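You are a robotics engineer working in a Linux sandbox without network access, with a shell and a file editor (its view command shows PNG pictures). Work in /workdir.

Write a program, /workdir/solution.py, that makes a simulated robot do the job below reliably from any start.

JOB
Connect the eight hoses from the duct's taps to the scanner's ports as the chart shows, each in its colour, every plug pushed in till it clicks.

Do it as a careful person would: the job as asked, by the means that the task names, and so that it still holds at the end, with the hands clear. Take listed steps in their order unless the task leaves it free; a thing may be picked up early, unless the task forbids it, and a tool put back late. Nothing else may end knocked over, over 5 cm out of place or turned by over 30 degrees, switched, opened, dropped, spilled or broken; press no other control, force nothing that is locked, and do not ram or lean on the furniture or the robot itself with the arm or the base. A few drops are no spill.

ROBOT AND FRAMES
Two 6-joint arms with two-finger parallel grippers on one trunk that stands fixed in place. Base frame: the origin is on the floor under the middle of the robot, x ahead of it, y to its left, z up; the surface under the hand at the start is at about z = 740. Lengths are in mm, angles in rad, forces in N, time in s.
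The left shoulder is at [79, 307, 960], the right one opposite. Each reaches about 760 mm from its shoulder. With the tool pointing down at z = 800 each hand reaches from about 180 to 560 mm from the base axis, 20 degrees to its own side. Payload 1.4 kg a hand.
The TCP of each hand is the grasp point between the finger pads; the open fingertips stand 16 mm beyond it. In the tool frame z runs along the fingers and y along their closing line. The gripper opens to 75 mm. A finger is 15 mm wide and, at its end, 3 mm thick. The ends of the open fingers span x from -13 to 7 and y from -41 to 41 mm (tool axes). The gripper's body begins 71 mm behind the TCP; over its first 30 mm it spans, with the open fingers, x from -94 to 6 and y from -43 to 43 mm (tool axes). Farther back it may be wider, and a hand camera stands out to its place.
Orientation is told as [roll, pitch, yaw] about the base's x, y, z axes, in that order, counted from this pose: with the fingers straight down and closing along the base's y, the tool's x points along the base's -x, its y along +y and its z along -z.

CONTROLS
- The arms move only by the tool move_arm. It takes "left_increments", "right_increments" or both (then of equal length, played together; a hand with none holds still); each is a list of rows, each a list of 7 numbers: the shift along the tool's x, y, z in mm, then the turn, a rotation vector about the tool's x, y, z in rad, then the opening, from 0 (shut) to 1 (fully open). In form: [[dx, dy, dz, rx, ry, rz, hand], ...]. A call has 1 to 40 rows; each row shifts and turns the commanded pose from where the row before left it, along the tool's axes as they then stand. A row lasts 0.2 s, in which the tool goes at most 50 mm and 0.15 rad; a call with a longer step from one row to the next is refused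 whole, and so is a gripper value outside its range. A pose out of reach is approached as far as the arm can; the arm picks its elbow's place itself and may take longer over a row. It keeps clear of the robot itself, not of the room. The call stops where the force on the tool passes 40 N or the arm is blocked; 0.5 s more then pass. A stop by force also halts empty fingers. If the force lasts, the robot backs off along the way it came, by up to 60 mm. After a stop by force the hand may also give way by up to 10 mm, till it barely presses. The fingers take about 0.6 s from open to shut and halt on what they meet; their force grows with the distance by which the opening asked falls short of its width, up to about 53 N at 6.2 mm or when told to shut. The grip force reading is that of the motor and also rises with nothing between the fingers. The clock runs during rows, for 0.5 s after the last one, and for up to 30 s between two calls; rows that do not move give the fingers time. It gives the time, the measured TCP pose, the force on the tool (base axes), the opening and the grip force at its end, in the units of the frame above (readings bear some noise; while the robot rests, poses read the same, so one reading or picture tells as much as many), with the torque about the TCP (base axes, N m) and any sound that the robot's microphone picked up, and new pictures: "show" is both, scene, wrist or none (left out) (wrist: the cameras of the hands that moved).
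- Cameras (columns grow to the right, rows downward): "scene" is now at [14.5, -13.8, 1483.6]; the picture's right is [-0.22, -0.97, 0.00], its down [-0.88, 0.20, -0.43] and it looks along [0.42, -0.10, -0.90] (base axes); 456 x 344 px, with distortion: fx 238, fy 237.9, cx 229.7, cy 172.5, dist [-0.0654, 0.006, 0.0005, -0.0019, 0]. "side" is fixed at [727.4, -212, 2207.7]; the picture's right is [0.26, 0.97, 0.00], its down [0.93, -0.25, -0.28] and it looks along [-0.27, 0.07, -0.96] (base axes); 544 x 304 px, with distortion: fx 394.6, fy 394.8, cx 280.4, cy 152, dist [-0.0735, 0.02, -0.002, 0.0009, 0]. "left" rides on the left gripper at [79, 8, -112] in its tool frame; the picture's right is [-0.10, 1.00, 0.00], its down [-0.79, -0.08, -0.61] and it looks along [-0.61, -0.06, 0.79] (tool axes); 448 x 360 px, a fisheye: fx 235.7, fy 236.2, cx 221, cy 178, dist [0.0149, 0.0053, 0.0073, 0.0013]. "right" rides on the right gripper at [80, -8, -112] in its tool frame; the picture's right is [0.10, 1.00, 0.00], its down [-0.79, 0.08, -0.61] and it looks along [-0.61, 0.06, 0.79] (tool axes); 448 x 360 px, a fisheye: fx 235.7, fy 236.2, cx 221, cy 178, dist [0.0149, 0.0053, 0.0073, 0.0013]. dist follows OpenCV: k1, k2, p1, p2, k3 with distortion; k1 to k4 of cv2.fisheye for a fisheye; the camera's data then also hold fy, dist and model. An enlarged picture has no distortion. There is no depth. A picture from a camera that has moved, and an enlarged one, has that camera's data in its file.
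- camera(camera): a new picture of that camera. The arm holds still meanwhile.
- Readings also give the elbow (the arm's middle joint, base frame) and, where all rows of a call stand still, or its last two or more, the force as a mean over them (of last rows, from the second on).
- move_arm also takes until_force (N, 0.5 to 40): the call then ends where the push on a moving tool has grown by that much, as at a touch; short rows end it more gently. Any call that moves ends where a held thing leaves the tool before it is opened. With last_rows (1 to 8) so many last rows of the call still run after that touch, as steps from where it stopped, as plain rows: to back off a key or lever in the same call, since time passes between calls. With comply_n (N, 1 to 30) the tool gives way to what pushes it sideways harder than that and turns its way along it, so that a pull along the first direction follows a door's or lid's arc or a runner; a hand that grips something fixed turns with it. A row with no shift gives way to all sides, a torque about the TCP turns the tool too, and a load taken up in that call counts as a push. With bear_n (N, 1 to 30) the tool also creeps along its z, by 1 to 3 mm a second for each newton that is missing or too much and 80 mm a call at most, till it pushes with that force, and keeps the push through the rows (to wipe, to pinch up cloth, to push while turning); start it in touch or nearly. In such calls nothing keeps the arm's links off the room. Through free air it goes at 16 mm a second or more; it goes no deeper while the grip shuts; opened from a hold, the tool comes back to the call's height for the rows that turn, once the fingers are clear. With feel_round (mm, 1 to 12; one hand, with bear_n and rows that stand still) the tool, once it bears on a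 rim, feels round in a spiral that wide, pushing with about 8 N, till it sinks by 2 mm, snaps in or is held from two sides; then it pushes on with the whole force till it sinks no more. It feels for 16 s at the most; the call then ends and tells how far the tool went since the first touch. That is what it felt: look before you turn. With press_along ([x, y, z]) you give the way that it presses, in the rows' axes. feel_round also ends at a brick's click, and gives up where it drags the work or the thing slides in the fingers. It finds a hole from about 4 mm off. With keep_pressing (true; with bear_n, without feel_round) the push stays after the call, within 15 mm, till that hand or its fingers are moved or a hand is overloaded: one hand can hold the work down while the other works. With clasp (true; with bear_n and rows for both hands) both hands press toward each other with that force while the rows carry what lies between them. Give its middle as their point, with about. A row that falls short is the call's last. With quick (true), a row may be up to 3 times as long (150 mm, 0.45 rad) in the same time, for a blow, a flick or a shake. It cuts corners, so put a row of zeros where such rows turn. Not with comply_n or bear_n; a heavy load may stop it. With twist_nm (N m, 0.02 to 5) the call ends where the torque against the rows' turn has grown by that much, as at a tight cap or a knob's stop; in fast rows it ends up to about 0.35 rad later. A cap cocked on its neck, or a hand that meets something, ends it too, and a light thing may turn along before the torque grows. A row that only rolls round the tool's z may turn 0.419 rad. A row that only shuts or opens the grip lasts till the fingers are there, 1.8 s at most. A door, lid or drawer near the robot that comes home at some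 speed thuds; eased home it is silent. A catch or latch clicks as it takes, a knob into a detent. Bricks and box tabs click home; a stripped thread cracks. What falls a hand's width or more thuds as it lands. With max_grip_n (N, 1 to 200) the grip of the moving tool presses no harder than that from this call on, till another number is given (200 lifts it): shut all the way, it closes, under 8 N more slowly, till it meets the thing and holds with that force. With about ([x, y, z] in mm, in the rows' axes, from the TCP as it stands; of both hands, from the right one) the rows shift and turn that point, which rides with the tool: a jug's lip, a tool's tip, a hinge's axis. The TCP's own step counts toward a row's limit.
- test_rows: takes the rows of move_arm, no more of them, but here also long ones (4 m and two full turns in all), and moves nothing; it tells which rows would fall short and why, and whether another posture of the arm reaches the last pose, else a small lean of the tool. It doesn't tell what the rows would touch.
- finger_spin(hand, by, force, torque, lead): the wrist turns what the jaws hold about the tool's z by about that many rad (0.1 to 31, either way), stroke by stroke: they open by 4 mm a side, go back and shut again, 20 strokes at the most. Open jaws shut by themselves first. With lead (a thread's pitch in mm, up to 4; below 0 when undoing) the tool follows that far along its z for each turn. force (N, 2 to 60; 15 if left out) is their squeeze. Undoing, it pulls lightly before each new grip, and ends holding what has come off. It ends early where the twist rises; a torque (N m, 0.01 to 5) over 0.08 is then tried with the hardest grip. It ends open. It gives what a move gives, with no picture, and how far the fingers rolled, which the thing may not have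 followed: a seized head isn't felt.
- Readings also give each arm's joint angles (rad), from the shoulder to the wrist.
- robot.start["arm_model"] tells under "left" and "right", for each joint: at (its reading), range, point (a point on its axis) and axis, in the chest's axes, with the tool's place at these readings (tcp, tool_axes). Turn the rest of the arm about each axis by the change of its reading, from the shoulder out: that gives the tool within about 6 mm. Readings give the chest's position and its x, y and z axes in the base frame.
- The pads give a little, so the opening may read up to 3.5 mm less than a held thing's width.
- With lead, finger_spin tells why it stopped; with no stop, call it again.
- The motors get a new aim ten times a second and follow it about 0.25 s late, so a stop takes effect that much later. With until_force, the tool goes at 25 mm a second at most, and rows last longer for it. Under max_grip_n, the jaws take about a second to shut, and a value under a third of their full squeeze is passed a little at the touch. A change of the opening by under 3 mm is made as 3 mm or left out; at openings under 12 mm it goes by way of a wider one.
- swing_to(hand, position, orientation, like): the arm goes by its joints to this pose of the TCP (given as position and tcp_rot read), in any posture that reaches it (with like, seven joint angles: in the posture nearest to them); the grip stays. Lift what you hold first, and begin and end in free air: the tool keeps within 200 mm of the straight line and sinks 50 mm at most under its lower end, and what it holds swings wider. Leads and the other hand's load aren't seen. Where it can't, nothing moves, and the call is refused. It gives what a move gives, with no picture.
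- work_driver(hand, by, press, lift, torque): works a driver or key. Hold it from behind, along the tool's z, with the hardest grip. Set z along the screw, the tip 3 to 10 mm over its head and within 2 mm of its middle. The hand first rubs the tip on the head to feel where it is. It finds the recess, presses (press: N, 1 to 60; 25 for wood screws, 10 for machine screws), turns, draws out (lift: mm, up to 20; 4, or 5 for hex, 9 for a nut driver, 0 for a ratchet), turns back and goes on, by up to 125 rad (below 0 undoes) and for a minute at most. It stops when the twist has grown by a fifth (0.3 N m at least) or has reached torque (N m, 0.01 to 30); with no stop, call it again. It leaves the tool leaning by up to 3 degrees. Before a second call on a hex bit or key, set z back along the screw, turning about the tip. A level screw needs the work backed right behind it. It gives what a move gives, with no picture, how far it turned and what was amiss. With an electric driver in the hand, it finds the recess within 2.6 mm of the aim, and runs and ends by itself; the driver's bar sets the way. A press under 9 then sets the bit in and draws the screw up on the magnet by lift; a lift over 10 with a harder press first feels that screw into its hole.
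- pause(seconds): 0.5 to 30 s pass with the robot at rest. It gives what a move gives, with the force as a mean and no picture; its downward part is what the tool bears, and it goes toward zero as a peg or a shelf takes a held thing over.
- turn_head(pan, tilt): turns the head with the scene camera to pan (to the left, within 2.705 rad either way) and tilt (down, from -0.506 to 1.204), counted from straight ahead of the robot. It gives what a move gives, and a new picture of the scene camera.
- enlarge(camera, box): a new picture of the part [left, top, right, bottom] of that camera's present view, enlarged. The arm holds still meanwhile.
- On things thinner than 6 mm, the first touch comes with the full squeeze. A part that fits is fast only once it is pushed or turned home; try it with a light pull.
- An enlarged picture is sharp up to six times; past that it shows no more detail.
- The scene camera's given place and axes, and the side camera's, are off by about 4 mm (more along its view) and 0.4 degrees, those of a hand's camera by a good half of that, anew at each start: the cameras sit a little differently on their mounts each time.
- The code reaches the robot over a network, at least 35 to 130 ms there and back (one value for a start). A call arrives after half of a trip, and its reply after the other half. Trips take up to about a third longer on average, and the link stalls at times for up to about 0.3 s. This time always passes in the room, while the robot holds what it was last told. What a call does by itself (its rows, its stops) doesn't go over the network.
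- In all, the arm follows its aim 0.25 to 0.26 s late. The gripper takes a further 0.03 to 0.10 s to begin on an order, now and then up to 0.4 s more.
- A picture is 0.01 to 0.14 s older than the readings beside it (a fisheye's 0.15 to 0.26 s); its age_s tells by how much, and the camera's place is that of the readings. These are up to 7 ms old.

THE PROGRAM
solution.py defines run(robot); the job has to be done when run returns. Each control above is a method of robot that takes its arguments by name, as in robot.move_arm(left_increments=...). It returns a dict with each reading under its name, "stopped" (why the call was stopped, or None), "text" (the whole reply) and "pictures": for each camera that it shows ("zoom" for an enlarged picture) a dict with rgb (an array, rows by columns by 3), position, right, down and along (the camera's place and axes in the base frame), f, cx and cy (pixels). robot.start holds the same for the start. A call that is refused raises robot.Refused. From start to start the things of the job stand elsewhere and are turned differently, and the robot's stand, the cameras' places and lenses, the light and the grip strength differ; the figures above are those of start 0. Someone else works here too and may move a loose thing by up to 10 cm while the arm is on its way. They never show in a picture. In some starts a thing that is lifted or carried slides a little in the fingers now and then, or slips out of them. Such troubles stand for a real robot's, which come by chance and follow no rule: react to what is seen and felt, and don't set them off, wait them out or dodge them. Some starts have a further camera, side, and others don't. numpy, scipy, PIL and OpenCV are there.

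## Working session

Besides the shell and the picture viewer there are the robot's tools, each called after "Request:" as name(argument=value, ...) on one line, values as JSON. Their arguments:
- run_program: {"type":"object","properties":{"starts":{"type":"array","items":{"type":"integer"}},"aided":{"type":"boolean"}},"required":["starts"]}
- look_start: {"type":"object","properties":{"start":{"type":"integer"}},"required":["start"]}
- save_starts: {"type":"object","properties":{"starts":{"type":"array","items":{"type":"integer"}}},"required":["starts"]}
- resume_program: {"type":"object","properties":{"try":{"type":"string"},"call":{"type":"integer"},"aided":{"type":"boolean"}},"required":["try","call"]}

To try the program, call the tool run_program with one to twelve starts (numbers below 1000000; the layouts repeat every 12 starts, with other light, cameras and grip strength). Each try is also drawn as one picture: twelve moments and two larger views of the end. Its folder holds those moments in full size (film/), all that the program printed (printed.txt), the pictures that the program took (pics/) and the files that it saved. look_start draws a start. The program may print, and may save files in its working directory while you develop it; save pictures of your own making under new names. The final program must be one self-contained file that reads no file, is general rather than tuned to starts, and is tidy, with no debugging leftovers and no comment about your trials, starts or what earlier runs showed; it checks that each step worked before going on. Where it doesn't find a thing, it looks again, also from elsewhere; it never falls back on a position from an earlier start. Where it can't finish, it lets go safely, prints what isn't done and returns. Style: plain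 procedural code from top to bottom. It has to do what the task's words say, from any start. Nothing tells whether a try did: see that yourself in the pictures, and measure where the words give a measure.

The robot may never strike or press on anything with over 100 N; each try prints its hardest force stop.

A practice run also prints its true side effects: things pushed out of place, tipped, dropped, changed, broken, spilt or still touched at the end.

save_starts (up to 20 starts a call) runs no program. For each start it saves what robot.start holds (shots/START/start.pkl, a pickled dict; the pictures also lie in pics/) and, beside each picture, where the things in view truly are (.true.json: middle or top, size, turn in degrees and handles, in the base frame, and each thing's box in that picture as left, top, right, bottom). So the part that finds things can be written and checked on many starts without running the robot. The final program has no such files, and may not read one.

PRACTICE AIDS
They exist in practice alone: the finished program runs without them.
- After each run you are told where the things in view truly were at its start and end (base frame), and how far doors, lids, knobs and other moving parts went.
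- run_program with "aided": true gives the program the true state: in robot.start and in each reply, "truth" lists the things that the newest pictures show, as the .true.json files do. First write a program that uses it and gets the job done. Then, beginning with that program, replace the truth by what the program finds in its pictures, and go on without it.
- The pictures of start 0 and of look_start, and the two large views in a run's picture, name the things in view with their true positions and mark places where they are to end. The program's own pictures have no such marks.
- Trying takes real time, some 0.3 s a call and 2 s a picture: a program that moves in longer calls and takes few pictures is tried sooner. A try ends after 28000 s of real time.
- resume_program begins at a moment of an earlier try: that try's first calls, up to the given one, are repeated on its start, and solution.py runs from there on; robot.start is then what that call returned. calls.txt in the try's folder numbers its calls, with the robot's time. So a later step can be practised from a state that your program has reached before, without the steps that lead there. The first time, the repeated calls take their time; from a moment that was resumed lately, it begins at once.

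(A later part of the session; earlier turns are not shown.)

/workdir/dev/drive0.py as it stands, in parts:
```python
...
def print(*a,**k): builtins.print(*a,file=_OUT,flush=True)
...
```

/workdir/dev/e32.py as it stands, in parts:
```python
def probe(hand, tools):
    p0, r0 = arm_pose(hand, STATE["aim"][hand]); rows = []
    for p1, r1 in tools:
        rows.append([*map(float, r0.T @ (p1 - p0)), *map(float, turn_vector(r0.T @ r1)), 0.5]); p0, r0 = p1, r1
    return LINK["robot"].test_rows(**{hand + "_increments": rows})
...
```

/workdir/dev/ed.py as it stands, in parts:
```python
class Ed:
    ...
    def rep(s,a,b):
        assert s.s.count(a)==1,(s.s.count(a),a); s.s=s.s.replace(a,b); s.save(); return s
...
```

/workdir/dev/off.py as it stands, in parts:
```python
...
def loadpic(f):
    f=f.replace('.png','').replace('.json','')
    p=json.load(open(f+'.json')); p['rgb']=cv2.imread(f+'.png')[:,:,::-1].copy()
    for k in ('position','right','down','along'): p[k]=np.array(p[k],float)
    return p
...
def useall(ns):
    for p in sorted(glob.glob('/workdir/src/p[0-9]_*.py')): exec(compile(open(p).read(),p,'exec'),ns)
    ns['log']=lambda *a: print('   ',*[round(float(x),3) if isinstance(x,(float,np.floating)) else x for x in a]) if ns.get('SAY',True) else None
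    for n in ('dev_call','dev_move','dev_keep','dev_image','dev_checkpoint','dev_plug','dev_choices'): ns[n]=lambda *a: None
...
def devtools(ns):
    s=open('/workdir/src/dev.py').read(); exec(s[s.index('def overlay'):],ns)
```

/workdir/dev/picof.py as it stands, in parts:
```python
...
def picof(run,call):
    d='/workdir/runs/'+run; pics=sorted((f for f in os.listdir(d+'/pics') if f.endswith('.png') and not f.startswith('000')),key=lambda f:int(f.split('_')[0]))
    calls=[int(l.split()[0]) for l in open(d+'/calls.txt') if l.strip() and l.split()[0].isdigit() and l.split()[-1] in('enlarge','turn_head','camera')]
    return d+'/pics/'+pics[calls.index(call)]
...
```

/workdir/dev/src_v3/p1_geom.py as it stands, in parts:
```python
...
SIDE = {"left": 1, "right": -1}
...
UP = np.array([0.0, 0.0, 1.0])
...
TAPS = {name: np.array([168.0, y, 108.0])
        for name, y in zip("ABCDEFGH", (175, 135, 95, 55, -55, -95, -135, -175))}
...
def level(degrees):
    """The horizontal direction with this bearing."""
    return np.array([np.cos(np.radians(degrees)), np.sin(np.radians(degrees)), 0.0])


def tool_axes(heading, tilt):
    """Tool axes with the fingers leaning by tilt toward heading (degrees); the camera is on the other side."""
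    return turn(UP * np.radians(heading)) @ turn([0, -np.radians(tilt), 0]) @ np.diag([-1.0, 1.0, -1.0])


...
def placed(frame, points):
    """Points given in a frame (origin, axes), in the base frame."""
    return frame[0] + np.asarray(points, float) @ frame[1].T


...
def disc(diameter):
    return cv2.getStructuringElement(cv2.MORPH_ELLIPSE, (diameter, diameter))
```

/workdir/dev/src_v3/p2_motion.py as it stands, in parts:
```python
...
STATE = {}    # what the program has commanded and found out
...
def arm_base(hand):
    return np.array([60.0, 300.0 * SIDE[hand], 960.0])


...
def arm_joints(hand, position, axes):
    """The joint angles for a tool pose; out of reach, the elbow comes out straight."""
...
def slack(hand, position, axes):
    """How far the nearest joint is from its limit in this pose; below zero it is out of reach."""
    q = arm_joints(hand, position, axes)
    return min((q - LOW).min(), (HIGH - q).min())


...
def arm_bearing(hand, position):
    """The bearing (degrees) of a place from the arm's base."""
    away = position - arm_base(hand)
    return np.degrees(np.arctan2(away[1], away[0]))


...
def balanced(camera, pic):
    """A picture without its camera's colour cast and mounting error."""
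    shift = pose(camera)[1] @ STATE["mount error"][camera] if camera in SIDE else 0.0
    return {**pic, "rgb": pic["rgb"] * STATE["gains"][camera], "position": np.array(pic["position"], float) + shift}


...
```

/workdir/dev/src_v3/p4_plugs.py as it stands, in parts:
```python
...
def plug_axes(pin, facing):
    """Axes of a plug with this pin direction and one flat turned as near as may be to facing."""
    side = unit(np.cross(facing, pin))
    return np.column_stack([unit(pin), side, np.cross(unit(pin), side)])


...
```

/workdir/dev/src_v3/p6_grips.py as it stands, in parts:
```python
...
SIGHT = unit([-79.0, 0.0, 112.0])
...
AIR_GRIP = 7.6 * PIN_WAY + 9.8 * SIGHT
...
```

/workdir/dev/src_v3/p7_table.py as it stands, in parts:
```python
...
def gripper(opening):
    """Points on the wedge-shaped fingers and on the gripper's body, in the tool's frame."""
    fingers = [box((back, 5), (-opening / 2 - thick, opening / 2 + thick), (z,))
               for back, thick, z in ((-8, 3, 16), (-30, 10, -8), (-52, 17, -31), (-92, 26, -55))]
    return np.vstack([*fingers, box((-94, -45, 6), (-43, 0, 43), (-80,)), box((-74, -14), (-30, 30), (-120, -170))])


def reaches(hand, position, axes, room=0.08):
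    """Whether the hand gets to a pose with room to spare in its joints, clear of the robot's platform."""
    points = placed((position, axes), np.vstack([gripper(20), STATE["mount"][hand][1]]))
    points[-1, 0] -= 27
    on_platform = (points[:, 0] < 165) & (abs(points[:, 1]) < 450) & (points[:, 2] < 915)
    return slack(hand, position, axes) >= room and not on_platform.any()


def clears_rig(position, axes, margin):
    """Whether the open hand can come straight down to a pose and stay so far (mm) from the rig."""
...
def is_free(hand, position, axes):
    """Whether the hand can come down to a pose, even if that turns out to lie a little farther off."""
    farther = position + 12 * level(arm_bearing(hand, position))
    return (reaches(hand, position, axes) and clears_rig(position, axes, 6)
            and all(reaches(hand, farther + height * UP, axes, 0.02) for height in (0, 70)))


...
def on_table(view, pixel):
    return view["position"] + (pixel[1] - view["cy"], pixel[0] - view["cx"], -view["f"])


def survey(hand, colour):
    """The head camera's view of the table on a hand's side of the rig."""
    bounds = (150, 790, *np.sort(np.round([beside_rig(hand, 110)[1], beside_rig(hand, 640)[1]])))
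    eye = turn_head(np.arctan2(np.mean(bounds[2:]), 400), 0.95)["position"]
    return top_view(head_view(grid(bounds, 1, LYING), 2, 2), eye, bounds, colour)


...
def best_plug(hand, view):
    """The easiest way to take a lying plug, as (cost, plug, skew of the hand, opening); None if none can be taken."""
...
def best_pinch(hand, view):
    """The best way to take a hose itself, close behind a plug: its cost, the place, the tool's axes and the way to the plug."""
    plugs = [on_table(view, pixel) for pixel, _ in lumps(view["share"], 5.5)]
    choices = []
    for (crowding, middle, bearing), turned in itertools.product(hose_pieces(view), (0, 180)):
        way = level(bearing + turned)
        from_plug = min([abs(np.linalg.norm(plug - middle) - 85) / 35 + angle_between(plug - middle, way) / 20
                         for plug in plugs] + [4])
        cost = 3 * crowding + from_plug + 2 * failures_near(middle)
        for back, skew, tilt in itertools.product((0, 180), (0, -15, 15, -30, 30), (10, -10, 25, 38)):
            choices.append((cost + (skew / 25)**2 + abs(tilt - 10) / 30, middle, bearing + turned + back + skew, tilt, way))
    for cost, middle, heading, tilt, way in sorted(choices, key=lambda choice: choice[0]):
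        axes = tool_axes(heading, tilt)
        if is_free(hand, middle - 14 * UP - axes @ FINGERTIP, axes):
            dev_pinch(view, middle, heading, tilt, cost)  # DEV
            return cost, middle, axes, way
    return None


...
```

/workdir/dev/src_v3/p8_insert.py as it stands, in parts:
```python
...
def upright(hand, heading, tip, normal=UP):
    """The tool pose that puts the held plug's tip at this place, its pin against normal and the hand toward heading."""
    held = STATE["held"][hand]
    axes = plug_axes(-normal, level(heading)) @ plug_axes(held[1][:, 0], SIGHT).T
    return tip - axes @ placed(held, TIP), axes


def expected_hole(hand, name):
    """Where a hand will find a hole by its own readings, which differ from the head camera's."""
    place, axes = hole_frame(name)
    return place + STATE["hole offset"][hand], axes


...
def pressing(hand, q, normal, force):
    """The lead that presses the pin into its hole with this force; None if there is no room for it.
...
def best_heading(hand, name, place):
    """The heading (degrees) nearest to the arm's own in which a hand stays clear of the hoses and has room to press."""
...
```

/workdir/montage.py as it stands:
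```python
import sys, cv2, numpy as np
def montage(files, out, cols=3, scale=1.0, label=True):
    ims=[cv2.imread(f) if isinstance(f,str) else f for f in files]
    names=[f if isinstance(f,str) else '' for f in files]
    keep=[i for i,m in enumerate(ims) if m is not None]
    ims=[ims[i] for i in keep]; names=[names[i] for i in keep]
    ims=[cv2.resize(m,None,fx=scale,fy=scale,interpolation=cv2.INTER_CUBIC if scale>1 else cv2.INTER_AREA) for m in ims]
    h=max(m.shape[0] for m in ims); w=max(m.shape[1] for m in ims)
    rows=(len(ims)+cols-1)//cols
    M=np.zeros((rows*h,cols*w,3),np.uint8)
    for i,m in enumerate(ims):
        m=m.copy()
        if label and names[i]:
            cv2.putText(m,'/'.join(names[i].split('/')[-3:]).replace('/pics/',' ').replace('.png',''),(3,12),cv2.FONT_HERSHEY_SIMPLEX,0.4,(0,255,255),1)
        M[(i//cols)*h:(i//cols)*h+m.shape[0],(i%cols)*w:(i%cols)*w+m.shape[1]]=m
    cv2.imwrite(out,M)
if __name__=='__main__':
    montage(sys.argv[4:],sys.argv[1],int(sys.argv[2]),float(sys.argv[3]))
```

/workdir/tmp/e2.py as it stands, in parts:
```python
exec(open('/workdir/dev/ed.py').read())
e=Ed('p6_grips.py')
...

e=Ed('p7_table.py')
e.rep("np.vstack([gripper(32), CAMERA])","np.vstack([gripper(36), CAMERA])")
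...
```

```bash
cd /workdir; cat > dev/o19.py <<'EOF'
exec(open('/workdir/dev/off.py').read()); useall(globals())
import re
out=pickle.load(open('runs/048_start44/probe.pkl','rb'))
xs=np.arange(330,150,-5.0)
cam=np.array([80.,-8,-112])
for y,h,t,z,txt in out:
    m=re.search(r'short: row (\d+)',txt); why=re.search(r'\(row \d+: ([^;]*);',txt)
    if not m: print(y,h,t,z,'all ok'); continue
    k=int(m.group(1))
    if k<3: print(y,h,t,z,'row',k,why.group(1)); continue
    x=xs[k-3]; axes=tool_axes(h,t); p=np.array([x,y,z])
    pts=placed((p,axes),np.vstack([gripper(37),cam])); pts[-1,0]-=27
    i=np.where(pts[:,2]<915,pts[:,0],999).argmin()
    print(y,h,t,z,'last ok x',x,why.group(1)[:32],'minx',pts[i].round(),np.vstack([gripper(37),cam])[i], 'slack %.2f'%slack('right',p,axes))
EOF
python3 dev/o19.py
```

```text
-250 225 -35 755 row 1 joint 6 at its end (1 is at the shoulder)
-250 225 -35 830 row 1 joint 6 at its end (1 is at the shoulder)
-250 244 -35 755 last ok x 250.0 the arm would meet the robot's b minx [ 154. -379.  852.] [ -74.  -30. -170.] slack 0.18
-250 244 -35 830 last ok x 270.0 the arm would meet the robot's b minx [ 177. -342.  842.] [-94. -43. -80.] slack 0.28
-250 260 -35 755 last ok x 235.0 the arm would meet the robot's b minx [ 171. -364.  767.] [-94. -43. -80.] slack 0.33
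-250 260 -35 830 last ok x 245.0 the arm would meet the robot's b minx [ 181. -364.  842.] [-94. -43. -80.] slack 0.39
-250 280 -35 755 last ok x 220.0 the arm would meet the robot's b minx [ 181. -285.  803.] [  5.  -44.5 -55. ] slack 0.49
-250 280 -35 830 last ok x 215.0 the arm would meet the robot's b minx [ 176. -285.  878.] [  5.  -44.5 -55. ] slack 0.50
-250 300 -35 755 last ok x 205.0 the arm would meet the robot's b minx [ 170. -253.  893.] [  80.   -8. -112.] slack 0.62
-250 300 -35 830 last ok x 205.0 the arm would meet the robot's b minx [ 180. -249.  820.] [  5.  -21.5  16. ] slack 0.63
-250 270 10 755 last ok x 225.0 the arm would meet the robot's b minx [ 180. -331.  825.] [-92.  -44.5 -55. ] slack 0.26
-250 270 10 830 last ok x 215.0 the arm would meet the robot's b minx [ 170. -331.  900.] [-92.  -44.5 -55. ] slack 0.25
-250 270 -10 755 last ok x 225.0 the arm would meet the robot's b minx [ 180. -350.  793.] [-92.  -44.5 -55. ] slack 0.26
-250 270 -10 830 last ok x 220.0 the arm would meet the robot's b minx [ 176. -350.  868.] [-92.  -44.5 -55. ] slack 0.36
-250 315 10 755 last ok x 260.0 the arm would meet the robot's b minx [ 158. -186.  851.] [  80.   -8. -112.] slack 0.42
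-250 315 10 830 last ok x 205.0 the arm would meet the robot's b minx [ 161. -266.  908.] [  6. -43. -80.] slack 0.36
-250 0 10 755 last ok x 285.0 the arm would meet the robot's b minx [ 160. -258.  851.] [  80.   -8. -112.] slack 0.53
-250 0 10 830 last ok x 235.0 the arm would meet the robot's b minx [ 215. -293.  908.] [  6. -43. -80.] slack 0.46
-250 0 -10 755 last ok x 175.0 the arm would meet the robot's b minx [  89. -258.  879.] [  80.   -8. -112.] slack 0.41
-250 0 -10 830 last ok x 195.0 the arm would meet the robot's b minx [ 187. -272.  815.] [  5.  -21.5  16. ] slack 0.58
-250 45 10 755 last ok x 250.0 the arm would meet the robot's b minx [ 159. -325.  851.] [  80.   -8. -112.] slack 0.39
-250 45 10 830 last ok x 210.0 the arm would meet the robot's b minx [ 166. -234.  908.] [  6.  43. -80.] slack 0.38
-320 225 -35 755 last ok x 285.0 the arm would meet the robot's b minx [ 152. -411.  852.] [ -74.  -30. -170.] slack 0.26
-320 225 -35 830 last ok x 285.0 the arm would meet the robot's b minx [ 168. -376.  842.] [-94. -43. -80.] slack 0.30
-320 244 -35 755 last ok x 250.0 the arm would meet the robot's b minx [ 154. -449.  852.] [ -74.  -30. -170.] slack 0.42
-320 244 -35 830 last ok x 270.0 the arm would meet the robot's b minx [ 177. -412.  842.] [-94. -43. -80.] slack 0.49
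-320 260 -35 755 last ok x 235.0 the arm would meet the robot's b minx [ 171. -434.  767.] [-94. -43. -80.] slack 0.56
-320 260 -35 830 last ok x 245.0 the arm would meet the robot's b minx [ 181. -434.  842.] [-94. -43. -80.] slack 0.60
-320 280 -35 755 last ok x 220.0 the arm would meet the robot's b minx [ 181. -355.  803.] [  5.  -44.5 -55. ] slack 0.69
-320 280 -35 830 last ok x 215.0 the arm would meet the robot's b minx [ 176. -355.  878.] [  5.  -44.5 -55. ] slack 0.62
-320 300 -35 755 last ok x 205.0 the arm would meet the robot's b minx [ 170. -323.  893.] [  80.   -8. -112.] slack 0.77
-320 300 -35 830 last ok x 205.0 the arm would meet the robot's b minx [ 180. -319.  820.] [  5.  -21.5  16. ] slack 0.53
-320 270 10 755 last ok x 225.0 the arm would meet the robot's b minx [ 180. -401.  825.] [-92.  -44.5 -55. ] slack 0.26
-320 270 10 830 last ok x 215.0 the arm would meet the robot's b minx [ 170. -401.  900.] [-92.  -44.5 -55. ] slack 0.37
-320 270 -10 755 last ok x 225.0 the arm would meet the robot's b minx [ 180. -420.  793.] [-92.  -44.5 -55. ] slack 0.37
-320 270 -10 830 last ok x 220.0 the arm would meet the robot's b minx [ 176. -420.  868.] [-92.  -44.5 -55. ] slack 0.46
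-320 315 10 755 last ok x 260.0 the arm would meet the robot's b minx [ 158. -256.  851.] [  80.   -8. -112.] slack 0.41
-320 315 10 830 last ok x 210.0 the arm would meet the robot's b minx [ 166. -336.  908.] [  6. -43. -80.] slack 0.36
-320 0 10 755 last ok x 285.0 the arm would meet the robot's b minx [ 160. -328.  851.] [  80.   -8. -112.] slack 0.51
-320 0 10 830 last ok x 240.0 the arm would meet the robot's b minx [ 220. -363.  908.] [  6. -43. -80.] slack 0.46
-320 0 -10 755 last ok x 180.0 the arm would meet the robot's b minx [  94. -328.  879.] [  80.   -8. -112.] slack 0.41
-320 0 -10 830 last ok x 200.0 the arm would meet the robot's b minx [ 192. -342.  815.] [  5.  -21.5  16. ] slack 0.58
-320 45 10 755 last ok x 250.0 the arm would meet the robot's b minx [ 159. -395.  851.] [  80.   -8. -112.] slack 0.36
-320 45 10 830 last ok x 210.0 the arm would meet the robot's b minx [ 166. -304.  908.] [  6.  43. -80.] slack 0.36
-390 225 -35 755 last ok x 255.0 the arm would meet the robot's b minx [ 122. -481.  852.] [ -74.  -30. -170.] slack 0.48
-390 225 -35 830 last ok x 285.0 the arm would meet the robot's b minx [ 168. -446.  842.] [-94. -43. -80.] slack 0.55
-390 244 -35 755 last ok x 250.0 the arm would meet the robot's b minx [ 154. -519.  852.] [ -74.  -30. -170.] slack 0.69
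-390 244 -35 830 last ok x 255.0 the arm would meet the robot's b minx [ 162. -482.  842.] [-94. -43. -80.] slack 0.72
-390 260 -35 755 last ok x 235.0 the arm would meet the robot's b minx [ 171. -504.  767.] [-94. -43. -80.] slack 0.82
-390 260 -35 830 last ok x 225.0 the arm would meet the robot's b minx [ 161. -504.  842.] [-94. -43. -80.] slack 0.59
-390 280 -35 755 last ok x 220.0 the arm would meet the robot's b minx [ 181. -425.  803.] [  5.  -44.5 -55. ] slack 0.72
-390 280 -35 830 last ok x 215.0 the arm would meet the robot's b minx [ 176. -425.  878.] [  5.  -44.5 -55. ] slack 0.48
-390 300 -35 755 row 1 joint 4 at its end (1 is at the shoulder)
-390 300 -35 830 row 1 joint 4 at its end (1 is at the shoulder)
-390 270 10 755 last ok x 225.0 the arm would meet the robot's b minx [ 180. -471.  825.] [-92.  -44.5 -55. ] slack 0.35
-390 270 10 830 last ok x 215.0 the arm would meet the robot's b minx [ 170. -471.  900.] [-92.  -44.5 -55. ] slack 0.45
-390 270 -10 755 last ok x 225.0 the arm would meet the robot's b minx [ 180. -490.  793.] [-92.  -44.5 -55. ] slack 0.56
-390 270 -10 830 last ok x 215.0 the arm would meet the robot's b minx [ 170. -490.  868.] [-92.  -44.5 -55. ] slack 0.62
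-390 315 10 755 last ok x 260.0 the arm would meet the robot's b minx [ 158. -326.  851.] [  80.   -8. -112.] slack 0.48
-390 315 10 830 last ok x 220.0 the arm would meet the robot's b minx [ 176. -406.  908.] [  6. -43. -80.] slack 0.47
-390 0 10 755 last ok x 285.0 the arm would meet the robot's b minx [ 160. -398.  851.] [  80.   -8. -112.] slack 0.58
-390 0 10 830 last ok x 175.0 the arm would meet the robot's b minx [ 155. -433.  908.] [  6. -43. -80.] slack 0.34
-390 0 -10 755 last ok x 165.0 the arm would meet the robot's b minx [  79. -398.  879.] [  80.   -8. -112.] slack 0.43
-390 0 -10 830 last ok x 175.0 the arm would meet the robot's b minx [ 167. -412.  815.] [  5.  -21.5  16. ] slack 0.56
-390 45 10 755 last ok x 220.0 the arm would meet the robot's b minx [ 129. -465.  851.] [  80.   -8. -112.] slack 0.33
-390 45 10 830 last ok x 210.0 the arm would meet the robot's b minx [ 166. -374.  908.] [  6.  43. -80.] slack 0.43
-460 225 -35 755 last ok x 220.0 the arm would meet the robot's b minx [  87. -551.  852.] [ -74.  -30. -170.] slack 0.76
-460 225 -35 830 last ok x 210.0 the arm would meet the robot's b minx [  93. -516.  842.] [-94. -43. -80.] slack 0.71
-460 244 -35 755 all ok
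-460 244 -35 830 last ok x 195.0 the arm would meet the robot's b minx [ 102. -552.  842.] [-94. -43. -80.] slack 0.53
-460 260 -35 755 all ok
-460 260 -35 830 all ok
-460 280 -35 755 row 1 joint 4 at its end (1 is at the shoulder)
-460 280 -35 830 row 1 joint 4 at its end (1 is at the shoulder)
-460 300 -35 755 row 1 joint 4 at its end (1 is at the shoulder)
-460 300 -35 830 row 1 joint 4 at its end (1 is at the shoulder)
-460 270 10 755 last ok x 185.0 the arm would meet the robot's b minx [ 140. -541.  825.] [-92.  -44.5 -55. ] slack 0.41
-460 270 10 830 all ok
-460 270 -10 755 all ok
-460 270 -10 830 all ok
-460 315 10 755 last ok x 260.0 the arm would meet the robot's b minx [ 158. -396.  851.] [  80.   -8. -112.] slack 0.64
-460 315 10 830 all ok
-460 0 10 755 last ok x 180.0 the arm would meet the robot's b minx [  55. -468.  851.] [  80.   -8. -112.] slack 0.40
-460 0 10 830 last ok x 175.0 the arm would meet the robot's b minx [ 155. -503.  908.] [  6. -43. -80.] slack 0.51
-460 0 -10 755 last ok x 165.0 the arm would meet the robot's b minx [  79. -468.  879.] [  80.   -8. -112.] slack 0.59
-460 0 -10 830 last ok x 175.0 the arm would meet the robot's b minx [ 167. -482.  815.] [  5.  -21.5  16. ] slack 0.71
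-460 45 10 755 last ok x 220.0 the arm would meet the robot's b minx [ 129. -535.  851.] [  80.   -8. -112.] slack 0.50
-460 45 10 830 last ok x 210.0 the arm would meet the robot's b minx [ 166. -444.  908.] [  6.  43. -80.] slack 0.51
-530 225 -35 755 all ok
-530 225 -35 830 all ok
-530 244 -35 755 all ok
-530 244 -35 830 all ok
-530 260 -35 755 row 1 joint 4 at its end (1 is at the shoulder)
-530 260 -35 830 row 1 joint 4 at its end (1 is at the shoulder)
-530 280 -35 755 row 1 joint 4 at its end (1 is at the shoulder)
-530 280 -35 830 row 1 joint 4 at its end (1 is at the shoulder)
-530 300 -35 755 row 1 joint 4 at its end (1 is at the shoulder)
-530 300 -35 830 row 1 joint 4 at its end (1 is at the shoulder)
-530 270 10 755 last ok x 185.0 the arm would meet the robot's b minx [ 140. -611.  825.] [-92.  -44.5 -55. ] slack 0.66
-530 270 10 830 all ok
-530 270 -10 755 all ok
-530 270 -10 830 all ok
-530 315 10 755 all ok
-530 315 10 830 all ok
-530 0 10 755 all ok
-530 0 10 830 all ok
-530 0 -10 755 all ok
-530 0 -10 830 all ok
-530 45 10 755 all ok
-530 45 10 830 all ok
```

```bash
cd /workdir; cat > dev/o19.py <<'EOF'
exec(open('/workdir/dev/off.py').read()); useall(globals())
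import re
out=pickle.load(open('runs/048_start44/probe.pkl','rb'))
xs=np.arange(330,150,-5.0)
cam=np.array([80.,-8,-112]); T={}
for y,h,t,z,txt in out:
    m=re.search(r'short: row (\d+)',txt)
    if m and int(m.group(1))<3: continue
    T[(y,h,t)]=max(T.get((y,h,t),0), xs[int(m.group(1))-3] if m else 155)
def model(y,h,t,X,Y,Z,C):
    axes=tool_axes(h,t)
    pts=placed((np.array([0,y,755.]),axes),np.vstack([gripper(20),cam])); pts[-1,0]-=C
    k=(abs(pts[:,1])<Y)&(pts[:,2]<Z)
    return max(X-pts[k,0].min(),155) if k.any() else 155
for X,C in ((165,27),(181,11),(186,6)):
  for Y in (450,470,490,510):
    for Z in (915,):
        e=np.array([model(*k,X,Y,Z,C)-v for k,v in T.items()])
        print(X,Y,Z,'under',np.sort(e[e<-3]).round(),'mean over %.1f'%e[e>0].mean())
print([(k,v,round(model(*k,181,470,915,11))) for k,v in T.items() if abs(model(*k,181,470,915,11)-v)>10])
EOF
python3 dev/o19.py
```

```text
165 450 915 under [-41. -24. -21. -20. -20. -20. -17. -17. -17. -17. -17. -17. -16. -16. -15. -11. -11.  -9.  -9.  -5.  -5.] mean over 20.1
165 470 915 under [-20. -20. -20. -17. -17. -17. -17. -17. -17. -16. -16. -15. -13. -11.  -9.  -9.  -5.  -5.] mean over 32.2
165 490 915 under [-20. -20. -20. -17. -17. -17. -17. -17. -17. -16. -16. -13. -11.  -9.  -9.  -5.  -5.] mean over 31.0
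165 510 915 under [-20. -20. -20. -17. -17. -17. -17. -17. -17. -16. -16. -11.  -9.  -9.  -6.  -5.  -5.] mean over 31.6
181 450 915 under [-25.  -8.  -5.  -5.  -5.  -4.  -4.  -4.] mean over 18.4
181 470 915 under [-5. -5. -4. -4. -4.] mean over 29.0
181 490 915 under [-5. -5. -4. -4. -4.] mean over 33.3
181 510 915 under [-5. -5. -4. -4. -4.] mean over 34.0
186 450 915 under [-20.  -3.] mean over 15.2
186 470 915 under [] mean over 23.7
186 490 915 under [] mean over 27.5
186 510 915 under [] mean over 28.1
[((-250, 0, -10), np.float64(195.0), 251), ((-320, 225, -35), np.float64(285.0), 314), ((-320, 0, -10), np.float64(200.0), 251), ((-390, 225, -35), np.float64(285.0), 298), ((-390, 0, -10), np.float64(175.0), 251), ((-390, 45, 10), np.float64(220.0), 256), ((-460, 225, -35), np.float64(220.0), 240), ((-460, 244, -35), np.float64(195.0), 225), ((-460, 260, -35), 155, 210), ((-460, 270, 10), np.float64(185.0), 224), ((-460, 270, -10), 155, 224), ((-460, 0, 10), np.float64(180.0), 290), ((-460, 0, -10), np.float64(175.0), 251), ((-530, 270, 10), np.float64(185.0), 200), ((-530, 315, 10), 155, 267)]
```

```bash
cd /workdir; cat dev/picof.py; cat dev/o18.py | head -40; cat dev/ed.py
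```

```text
import sys,os
def picof(run,call):
    d='/workdir/runs/'+run; pics=sorted((f for f in os.listdir(d+'/pics') if f.endswith('.png') and not f.startswith('000')),key=lambda f:int(f.split('_')[0]))
    calls=[int(l.split()[0]) for l in open(d+'/calls.txt') if l.strip() and l.split()[0].isdigit() and l.split()[-1] in('enlarge','turn_head','camera')]
    return d+'/pics/'+pics[calls.index(call)]
if __name__=='__main__': print(*[picof(sys.argv[1],int(c)) for c in sys.argv[2:]])
import sys; sys.path.insert(0,'/workdir/dev')
import numpy as np, glob
src='\n'.join(open(p).read() for p in sorted(glob.glob('/workdir/src/p[0-9]_*.py')))
exec(src)
np.set_printoptions(precision=2,suppress=True,linewidth=200)
def show(hand,turned,place):
    axes = tool_axes((turned-72) * SIDE[hand], 82) @ turn(UP * np.radians(90 * SIDE[hand]))
    off = turn(UP*np.radians((162+turned)*SIDE[hand])) @ np.array([70,55*SIDE[hand],-275.])
    return np.array(place,float)-off, axes
def worst(P,heading):
    out=[]
    for dp in ((0,0,0),(30,0,-20),(-30,0,-20),(0,-40,-20),(0,40,25),(-30,-40,25),(30,40,25)):
      for d in range(0,360,45):
        pin=unit(-UP+0.22*level(d))
        pos,ax=taking_pose('right',(np.array(P,float)+dp,plug_axes(pin,level(0))),heading,1)
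        out.append(min(slack('right',pos-s*ax@SIGHT,ax) for s in (0,60)))
    pos,ax=taking_pose('right',(np.array(P,float),plug_axes(-UP,level(0))),heading,1)
    return round(min(out),2), round(min(slack('right',pos-140*ax@SIGHT+UP*h,ax) for h in (-50,0,70)),2)
for P in ((400,0,1005),(350,0,1005),(320,0,1005),(350,40,1005),(350,-40,1005),(400,40,1005),(300,40,1005)):
    print(P,[(h,worst(P,h)) for h in (85,95,105,115)],[(t,round(slack('left',*show('left',t,P)),2)) for t in (-15,-22,-30)])
print()
for P in ((400,0,1005),(440,0,1005),(440,-40,1005),(480,0,1005),(480,-40,1005),(440,40,1005)):
    print(P,[(h,worst(P,h)) for h in (35,25,15,5)],[(t,round(slack('left',*show('left',t,P)),2)) for t in (80,88,95)])
print()
for z in (1280,1300,1320):
  for t,a in ((-15,345),(0,380),(45,410),(60,420)):
    p,ax=showing_pose('left',t,a); p[2]=z; print(z,t,round(slack('left',p,ax),2),end=' | ')
  print()
class Ed:
    def __init__(s,f): s.f='/workdir/src/'+f; s.s=open(s.f).read()
    def sub(s,a,b,new):
        i=s.s.index(a); j=s.s.index(b,i) if b else len(s.s); s.s=s.s[:i]+new+s.s[j:]; s.save(); return s
    def rep(s,a,b):
        assert s.s.count(a)==1,(s.s.count(a),a); s.s=s.s.replace(a,b); s.save(); return s
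    def save(s): open(s.f,'w').write(s.s)
```

```bash
cd /workdir; cat > dev/views.py <<'EOF'
exec(open('/workdir/dev/off.py').read()); useall(globals()); devtools(globals())
import zlib, re
from dev.picof import picof
dev_choices=dev_pinch=dev_plug=dev_image=lambda *a: None
def load_state(run, call):
    fs=sorted(glob.glob('/workdir/runs/%s/state_*.bin'%run)); f=[x for x in fs if int(x[-8:-4])<=call][-1]
    STATE.clear(); STATE.update(pickle.loads(zlib.decompress(open(f,'rb').read())))
def load_view(run, call, hand, colour):
    global turn_head, close_up
    load_state(run, call); pics=[balanced('scene',loadpic(picof(run,c))) for c in range(call-4,call+1)]
    turn_head=lambda *a: pics.pop(0); close_up=lambda *a: pics.pop(0)
    return survey(hand,colour)
def surveys(run):
    out=[]; row=None
    for l in open('/workdir/runs/%s/out.txt'%run):
        if l[12:].startswith('======'): row=re.findall(r"'(\w+)'",l); first=True
        elif l[12:].startswith('choices') and first: out.append((int(l[:4]),row)); first=False
    return out
EOF
cat > dev/o20.py <<'EOF'
exec(open('/workdir/dev/views.py').read())
for s in map(int,sys.argv[1:]):
    run='047_start%d'%s; sv=surveys(run)
    for tap,hand in (('D','left'),('E','right')):
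        call,row=[x for x in sv if x[1][0]==tap][0]
        view=load_view(run,call,hand,row[2]); STATE['failed at']=[]
        STATE['done']=[r for r in STATE['chart'] if r[2]==row[2]][:3]
        n,lab,st,_=cv2.connectedComponentsWithStats(cv2.dilate((view['share']>0.5).astype(np.uint8),disc(7)))
        for k in range(1,n):
            if st[k,4]<1500: continue
            v={**view,'share':view['share']*(lab==k)}
            c=on_table(v,(st[k,0]+st[k,2]/2,st[k,1]+st[k,3]/2))
            pl=best_plug(hand,v); pi=best_pinch(hand,v); t=''
            if pi:
                ax=pi[2]; b=arm_bearing(hand,pi[1]); hd=np.degrees(np.arctan2(-ax[0,1],ax[1,1]))
                t='pinch %.1f at %s r %.0f rel %.0f tilt %.0f skew %.0f'%(pi[0],pi[1][:2].round(),np.linalg.norm((pi[1]-arm_base(hand))[:2]),(hd-b+180)%360-180,np.degrees(np.arcsin(ax[:,2]@level(hd))),np.degrees(np.arcsin(abs(pi[3]@ax[:,1]))))
            print(s,hand[0],c[:2].round(),st[k,4],'plug',pl and '%.1f'%pl[0],t)
EOF
python3 - <<'EOF'
exec(open('/workdir/dev/ed.py').read())
e=Ed('p7_table.py')
e.rep('''    """Whether the hand can come down to a pose, even if that turns out to lie a little farther off."""
    farther = position + 12 * level(arm_bearing(hand, position))
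    return (reaches(hand, position, axes) and clears_rig(position, axes, 6)
''','''    """Whether the hand can come down to a pose, even if that turns out to lie a little nearer or farther off."""
    nearer, farther = position - (18, 10 * SIDE[hand], 0), position + 12 * level(arm_bearing(hand, position))
    return (reaches(hand, position, axes) and clears_rig(position, axes, 6) and reaches(hand, nearer, axes, -1)
''')
e.rep("(10, -10, 25, 38)","(10, -10, 25, 38, 46)")
EOF
(python3 dev/o20.py 36 37 38 39 40 41 > tmp/a.txt &  python3 dev/o20.py 42 43 44 45 46 47 > tmp/b.txt; wait); cat tmp/a.txt tmp/b.txt
```

```text
36 l [350. 190.] 4555 plug 0.5 pinch 0.1 at [375. 193.] r 333 rel -86 tilt 10 skew 0
36 l [455. 286.] 3582 plug None pinch 4.0 at [406. 331.] r 347 rel 85 tilt 10 skew 0
36 l [536. 176.] 9270 plug 0.6 pinch 0.3 at [488. 155.] r 452 rel -101 tilt 10 skew 0
36 r [ 338. -568.] 4705 plug 0.9 pinch 0.2 at [ 323. -592.] r 393 rel -27 tilt 10 skew 0
36 r [ 414. -456.] 4836 plug 0.6 pinch 0.3 at [ 393. -473.] r 375 rel -63 tilt 10 skew 0
36 r [ 569. -503.] 9998 plug 15.9 pinch 0.5 at [ 513. -525.] r 506 rel 101 tilt 10 skew 0
37 l [324. 248.] 4488 plug 0.5 pinch 0.1 at [343. 257.] r 286 rel -81 tilt 10 skew 0
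37 l [441. 194.] 7639 plug 4.1 pinch 0.3 at [479. 223.] r 426 rel -95 tilt 10 skew 0
37 l [681. 218.] 4885 plug None pinch 2.9 at [664. 243.] r 607 rel 50 tilt 46 skew 30
37 r [ 368. -489.] 9329 plug 1.7 pinch 0.1 at [ 297. -510.] r 317 rel -48 tilt 10 skew 0
37 r [ 499. -526.] 5000 plug 2.2 pinch 0.4 at [ 473. -536.] r 476 rel -60 tilt 10 skew 0
37 r [ 674. -505.] 5040 plug None pinch 3.2 at [ 658. -530.] r 641 rel -24 tilt 46 skew 30
38 l [302. 226.] 8753 plug 0.7 pinch 0.2 at [373. 247.] r 317 rel -110 tilt 10 skew 0
38 l [456. 183.] 7252 plug 5.6 pinch 0.4 at [487. 233.] r 432 rel -96 tilt 10 skew 0
38 r [ 256. -472.] 8472 plug 0.9 pinch 0.7 at [ 308. -486.] r 310 rel 112 tilt 10 skew 0
38 r [ 375. -520.] 4770 plug 0.6 pinch 0.2 at [ 351. -530.] r 371 rel -52 tilt 10 skew 0
38 r [ 496. -530.] 4723 plug None pinch 0.2 at [ 480. -547.] r 487 rel -45 tilt 10 skew 0
39 l [286. 244.] 4698 plug 0.5 pinch 0.3 at [299. 259.] r 242 rel -65 tilt 10 skew 0
39 l [416. 192.] 3488 plug None pinch 4.0 at [426. 212.] r 376 rel -46 tilt 10 skew 0
39 l [525. 305.] 9316 plug 0.6 pinch 0.2 at [463. 333.] r 404 rel -95 tilt 10 skew 0
39 r [ 336. -418.] 4639 plug 0.6 pinch 0.3 at [ 319. -434.] r 292 rel -48 tilt 10 skew 0
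39 r [ 458. -456.] 7889 plug 1.7 pinch 0.1 at [ 434. -412.] r 390 rel -43 tilt 10 skew 0
39 r [ 686. -438.] 4949 plug None pinch 3.7 at [ 681. -494.] r 651 rel -28 tilt 46 skew 30
40 l [296. 290.] 4582 plug 0.5 pinch 0.2 at [316. 294.] r 256 rel -89 tilt 10 skew 0
40 l [462. 280.] 8590 plug 0.8 pinch 0.3 at [426. 274.] r 367 rel -101 tilt 10 skew 0
40 l [642. 296.] 3739 plug None pinch 4.5 at [634. 367.] r 578 rel -7 tilt 25 skew 0
40 r [ 287. -365.] 4819 plug 0.5 pinch 0.3 at [ 257. -367.] r 208 rel 79 tilt 10 skew 0
40 r [ 394. -428.] 4861 plug 1.0 pinch 0.4 at [ 364. -438.] r 334 rel 99 tilt 10 skew 0
40 r [ 512. -440.] 4956 plug 1.2 pinch 0.1 at [ 490. -453.] r 456 rel 110 tilt 10 skew 0
40 r [ 711. -386.] 4753 plug None pinch 2.9 at [ 702. -411.] r 652 rel -20 tilt 46 skew 30
41 l [284. 239.] 4225 plug 0.8 pinch 0.4 at [269. 264.] r 212 rel -95 tilt 10 skew 0
41 l [416. 212.] 8122 plug 6.1 pinch 0.2 at [387. 162.] r 355 rel -52 tilt 10 skew 0
41 l [596. 188.] 3569 plug None pinch 4.5 at [568. 189.] r 520 rel -78 tilt 25 skew 0
41 r [ 346. -522.] 12925 plug 1.4 pinch 0.2 at [ 294. -513.] r 316 rel -18 tilt 10 skew 0
41 r [ 553. -572.] 4710 plug None pinch 0.5 at [ 539. -594.] r 562 rel -43 tilt 25 skew 0
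42 l [306. 416.] 4660 plug 0.5 pinch 0.2 at [274. 425.] r 248 rel -105 tilt 10 skew 0
42 l [428. 315.] 3524 plug None pinch 4.0 at [385. 333.] r 327 rel 114 tilt 10 skew 0
42 l [488. 423.] 4945 plug 1.1 pinch 0.3 at [457. 430.] r 418 rel -93 tilt 10 skew 0
42 l [574. 364.] 3394 plug None pinch 4.0 at [525. 399.] r 475 rel -102 tilt 10 skew 0
42 r [ 382. -302.] 13877 plug 1.5 pinch 0.4 at [ 371. -284.] r 311 rel 57 tilt 10 skew 0
42 r [ 675. -303.] 5118 plug None pinch 3.0 at [ 661. -334.] r 602 rel -42 tilt 38 skew 30
43 l [268. 320.] 4650 plug 0.5 pinch 0.2 at [282. 338.] r 225 rel -85 tilt 10 skew 0
43 l [373. 306.] 4725 plug 0.5 pinch 0.2 at [348. 312.] r 288 rel -92 tilt 10 skew 0
43 l [479. 262.] 8464 plug 0.5 pinch 0.4 at [424. 235.] r 370 rel -80 tilt 10 skew 0
43 r [ 255. -422.] 2371 plug 0.7 pinch 0.4 at [ 259. -428.] r 237 rel 93 tilt 10 skew 0
43 r [ 237. -384.] 1731 plug None pinch 1.4 at [ 242. -376.] r 197 rel 83 tilt 10 skew 0
43 r [ 414. -438.] 9831 plug 1.0 pinch 0.3 at [ 423. -483.] r 407 rel -63 tilt 10 skew 0
43 r [ 566. -496.] 5049 plug None pinch 0.9 at [ 547. -517.] r 533 rel -66 tilt 25 skew 0
44 l [266. 314.] 4328 plug 0.6 pinch 0.4 at [289. 320.] r 230 rel -110 tilt 10 skew 0
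44 l [351. 252.] 4394 plug 0.5 pinch 0.3 at [363. 271.] r 304 rel -70 tilt 10 skew 0
44 l [416. 340.] 4517 plug 0.5 pinch 0.4 at [394. 357.] r 339 rel -100 tilt 10 skew 0
44 l [528. 306.] 3522 plug None pinch 4.0 at [488. 353.] r 431 rel 83 tilt 10 skew 0
44 r [ 220. -406.] 2061 plug 0.8 pinch 1.9 at [ 224. -385.] r 185 rel 102 tilt -10 skew 0
44 r [ 299. -407.] 4557 plug 0.5 pinch 0.4 at [ 321. -429.] r 291 rel -64 tilt 10 skew 0
44 r [ 374. -339.] 4513 plug 0.6 pinch 0.5 at [ 354. -351.] r 298 rel 100 tilt 10 skew 0
44 r [ 544. -395.] 4484 plug None pinch 0.2 at [ 537. -421.] r 492 rel -46 tilt 10 skew 0
45 l [304. 387.] 4669 plug 0.5 pinch 0.0 at [317. 404.] r 277 rel -97 tilt 10 skew 0
45 l [418. 410.] 4822 plug 0.5 pinch 0.4 at [388. 415.] r 348 rel -94 tilt 10 skew 0
45 l [552. 319.] 7473 plug None pinch 1.0 at [530. 362.] r 474 rel -113 tilt 10 skew 0
45 r [ 402. -356.] 13051 plug 4.3 pinch 0.1 at [ 380. -461.] r 358 rel -63 tilt 10 skew 0
45 r [ 676. -359.] 4831 plug None pinch 1.6 at [ 667. -383.] r 613 rel -37 tilt 38 skew 15
46 l [391. 232.] 12261 plug 0.6 pinch 0.3 at [360. 187.] r 321 rel -99 tilt 10 skew 0
46 l [654. 276.] 4987 plug None pinch 2.5 at [635. 295.] r 575 rel 45 tilt 38 skew 30
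46 r [ 342. -462.] 9719 plug 2.5 pinch 0.4 at [ 297. -517.] r 321 rel -48 tilt 10 skew 0
46 r [ 486. -362.] 4598 plug 1.7 pinch 0.4 at [ 477. -385.] r 426 rel -48 tilt 10 skew 0
46 r [ 636. -464.] 5240 plug None pinch 2.4 at [ 658. -481.] r 625 rel -43 tilt 46 skew 15
47 l [464. 356.] 17190 plug 0.5 pinch 0.3 at [526. 363.] r 470 rel -68 tilt 10 skew 0
47 r [ 350. -315.] 4686 plug 0.5 pinch 0.4 at [ 369. -328.] r 310 rel 95 tilt 10 skew 0
47 r [ 476. -319.] 8684 plug 1.7 pinch 0.1 at [ 415. -372.] r 362 rel 101 tilt 10 skew 0
47 r [ 582. -418.] 5145 plug 2.4 pinch 0.2 at [ 550. -424.] r 505 rel 74 tilt 10 skew 0
```

```bash
cd /workdir; cat > dev/o21.py <<'EOF'
exec(open('/workdir/dev/views.py').read())
for run in ('047_start38','047_start44','047_start41'):
    load_state(run,790)
    for tap,port,col in STATE['chart']:
        hand='right' if TAPS[tap][1]>0 else 'left'
        def held(th):
            pin=np.array([np.sin(np.radians(th)),0,np.cos(np.radians(th))])
            return AIR_GRIP+UP*0, plug_axes(pin,SIGHT)
        STATE['held'][hand]=held(54)
        place=expected_hole(hand,port)[0]; hd=best_heading(hand,port,place); s=''
        for th in (54,48,42,36,30,24):
            STATE['held'][hand]=held(th)
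            tool=upright(hand,hd,place-7.5*UP); q=arm_joints(hand,*tool)
            f=next((f for f in range(50,0,-2) if pressing(hand,q,UP,f) is not None),0)
            ld=pressing(hand,q,UP,min(f,38)) if f else np.zeros(6)
            s+=' | %d: F%2d sl %.2f J4 %3.0f'%(th,f,slack(hand,*tool),1000*ld[3])
        print(run[-2:],hand[0],port,place.round(),'hd %3d'%hd,s)
EOF
python3 dev/o21.py; grep -h -A3 "press" runs/047_start44/out.txt | grep -E "press|depth|SEAT" | head -40
```

```text
38 r 2 [296.   8. 793.] hd  52  | 54: F16 sl 0.44 J4 122 | 48: F20 sl 0.54 J4 110 | 42: F28 sl 0.65 J4  99 | 36: F42 sl 0.76 J4  64 | 30: F50 sl 0.89 J4  49 | 24: F50 sl 1.02 J4  33
38 r 5 [ 296. -118.  793.] hd  54  | 54: F14 sl 0.12 J4  86 | 48: F20 sl 0.22 J4  85 | 42: F28 sl 0.32 J4  68 | 36: F42 sl 0.42 J4  28 | 30: F50 sl 0.53 J4  25 | 24: F50 sl 0.64 J4  22
38 r 1 [296.  50. 793.] hd  52  | 54: F18 sl 0.58 J4 140 | 48: F22 sl 0.68 J4 125 | 42: F30 sl 0.80 J4 111 | 36: F46 sl 0.92 J4  71 | 30: F50 sl 1.05 J4  53 | 24: F50 sl 1.17 J4  79
38 r 3 [296. -34. 793.] hd  52  | 54: F14 sl 0.31 J4 104 | 48: F18 sl 0.41 J4  95 | 42: F26 sl 0.51 J4  86 | 36: F40 sl 0.63 J4  56 | 30: F50 sl 0.75 J4  43 | 24: F50 sl 0.87 J4  31
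38 l 7 [ 295. -198.  770.] hd -48  | 54: F18 sl 1.17 J4 141 | 48: F24 sl 1.27 J4 141 | 42: F34 sl 1.20 J4 135 | 36: F50 sl 1.04 J4  85 | 30: F50 sl 0.86 J4  62 | 24: F50 sl 0.63 J4  40
38 l 4 [295. -72. 770.] hd -52  | 54: F18 sl 0.65 J4 141 | 48: F22 sl 0.74 J4 127 | 42: F30 sl 0.85 J4 113 | 36: F44 sl 0.97 J4  74 | 30: F50 sl 1.11 J4  56 | 24: F50 sl 1.21 J4  37
38 l 8 [ 295. -240.  770.] hd -46  | 54: F16 sl 1.17 J4 124 | 48: F24 sl 1.07 J4 139 | 42: F38 sl 0.92 J4 151 | 36: F50 sl 0.72 J4  86 | 30: F50 sl 0.47 J4  63 | 24: F 0 sl -0.15 J4   0
38 l 6 [ 295. -156.  770.] hd -50  | 54: F18 sl 1.00 J4 142 | 48: F24 sl 1.11 J4 141 | 42: F34 sl 1.23 J4 135 | 36: F48 sl 1.29 J4  83 | 30: F50 sl 1.13 J4  61 | 24: F50 sl 0.96 J4  39
44 r 2 [295.  54. 764.] hd  52  | 54: F16 sl 0.58 J4 125 | 48: F20 sl 0.67 J4 114 | 42: F28 sl 0.78 J4 104 | 36: F42 sl 0.89 J4  72 | 30: F50 sl 1.02 J4  54 | 24: F50 sl 1.16 J4  36
44 r 5 [294. -72. 764.] hd  54  | 54: F16 sl 0.18 J4 111 | 48: F22 sl 0.27 J4 107 | 42: F30 sl 0.37 J4  88 | 36: F46 sl 0.48 J4  44 | 30: F50 sl 0.59 J4  36 | 24: F50 sl 0.70 J4  27
44 r 1 [295.  96. 764.] hd  50  | 54: F14 sl 0.74 J4 110 | 48: F18 sl 0.84 J4 104 | 42: F28 sl 0.95 J4 107 | 36: F40 sl 1.07 J4  77 | 30: F50 sl 1.21 J4  57 | 24: F50 sl 1.17 J4  37
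44 r 3 [294.  12. 764.] hd  52  | 54: F14 sl 0.43 J4 107 | 48: F20 sl 0.52 J4 111 | 42: F26 sl 0.62 J4  92 | 36: F40 sl 0.74 J4  65 | 30: F50 sl 0.86 J4  50 | 24: F50 sl 0.99 J4  34
44 l 7 [ 284. -169.  791.] hd -54  | 54: F16 sl 1.04 J4 129 | 48: F22 sl 1.15 J4 132 | 42: F32 sl 1.28 J4 130 | 36: F48 sl 1.23 J4  86 | 30: F50 sl 1.07 J4  64 | 24: F50 sl 0.87 J4  41
44 l 4 [285. -43. 791.] hd -56  | 54: F14 sl 0.53 J4 109 | 48: F20 sl 0.63 J4 114 | 42: F26 sl 0.74 J4  97 | 36: F40 sl 0.86 J4  72 | 30: F50 sl 0.98 J4  54 | 24: F50 sl 1.12 J4  36
44 l 8 [ 284. -211.  791.] hd -52  | 54: F16 sl 1.24 J4 128 | 48: F22 sl 1.28 J4 132 | 42: F34 sl 1.14 J4 139 | 36: F50 sl 0.97 J4  89 | 30: F50 sl 0.77 J4  65 | 24: F50 sl 0.51 J4  41
44 l 6 [ 285. -127.  791.] hd -54  | 54: F14 sl 0.85 J4 112 | 48: F20 sl 0.96 J4 119 | 42: F28 sl 1.08 J4 111 | 36: F44 sl 1.21 J4  83 | 30: F50 sl 1.23 J4  61 | 24: F50 sl 1.03 J4  39
41 r 2 [344. -41. 777.] hd  44  | 54: F34 sl 0.41 J4 247 | 48: F42 sl 0.50 J4 194 | 42: F50 sl 0.61 J4 175 | 36: F50 sl 0.72 J4 160 | 30: F50 sl 0.85 J4 146 | 24: F50 sl 0.97 J4  79
41 r 5 [ 343. -167.  777.] hd  46  | 54: F36 sl 0.19 J4 200 | 48: F44 sl 0.27 J4 140 | 42: F50 sl 0.37 J4 136 | 36: F50 sl 0.47 J4 135 | 30: F50 sl 0.57 J4 135 | 24: F50 sl 0.68 J4  74
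41 r 1 [344.   1. 777.] hd  42  | 54: F34 sl 0.54 J4 253 | 48: F42 sl 0.63 J4 202 | 42: F50 sl 0.74 J4 179 | 36: F50 sl 0.86 J4 162 | 30: F50 sl 0.98 J4 146 | 24: F50 sl 1.12 J4  79
41 r 3 [344. -83. 777.] hd  44  | 54: F32 sl 0.30 J4 223 | 48: F40 sl 0.40 J4 183 | 42: F50 sl 0.50 J4 167 | 36: F50 sl 0.61 J4 155 | 30: F50 sl 0.73 J4 145 | 24: F50 sl 0.85 J4  79
41 l 7 [ 335. -263.  777.] hd -42  | 54: F50 sl 0.94 J4 326 | 48: F50 sl 0.77 J4 254 | 42: F50 sl 0.56 J4 225 | 36: F50 sl 0.23 J4 200 | 30: F 0 sl -0.15 J4   0 | 24: F 0 sl -0.15 J4   0
41 l 4 [ 335. -137.  777.] hd -42  | 54: F36 sl 1.04 J4 273 | 48: F44 sl 1.14 J4 212 | 42: F50 sl 1.27 J4 185 | 36: F50 sl 1.25 J4 162 | 30: F50 sl 1.09 J4 141 | 24: F50 sl 0.91 J4  76
41 l 8 [ 334. -305.  777.] hd -42  | 54: F50 sl 0.59 J4 324 | 48: F50 sl 0.33 J4 291 | 42: F 0 sl -0.15 J4   0 | 36: F 0 sl -0.15 J4   0 | 30: F 0 sl -0.15 J4   0 | 24: F 0 sl -0.15 J4   0
41 l 6 [ 335. -221.  777.] hd -42  | 54: F46 sl 1.18 J4 288 | 48: F50 sl 1.07 J4 255 | 42: F50 sl 0.91 J4 227 | 36: F50 sl 0.71 J4 202 | 30: F50 sl 0.45 J4 137 | 24: F 0 sl -0.15 J4   0
  75  102.7   press 14
  77  105.3   press 14
  79  107.9   press 28
  80  110.6 SEAT left D 28
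  84  116.8   press 20
  86  119.2   depth 8.813
  93  126.9   press 32
  94  131.2 SEAT right 2 32s
 160  232.5   press 14
 162  235.2   press 14
 164  237.8   press 28
 165  240.5 SEAT left C 28
 169  246.8   press 20
 171  249.2   depth 8.802
 180  259.3   press 32
 182  262.5   press 38
 183  265.1 SEAT right 5 38s
 249  366.1   press 14
 251  368.7   press 14
 253  371.4   press 28
 254  374.1 SEAT left B 28
 258  380.4   press 14
 260  382.8   depth 8.709
 293  419.2   press 38
 294  422.4 SEAT right 1 38sss
 366  528.9   press 14
 368  531.6   press 14
 370  534.1   press 28
 371  536.8 SEAT left A 28
 375  543.1   press 16
 377  545.5   depth 8.3
 386  555.0   press 32
 387  558.1 SEAT right 3 32s
 456  666.1   press 14
 458  668.8   press 12
 460  671.4   press 28
 461  674.1 SEAT right E 28
 465  680.6   press 14
 467  683.0   depth 8.338
 476  692.9   press 32
```

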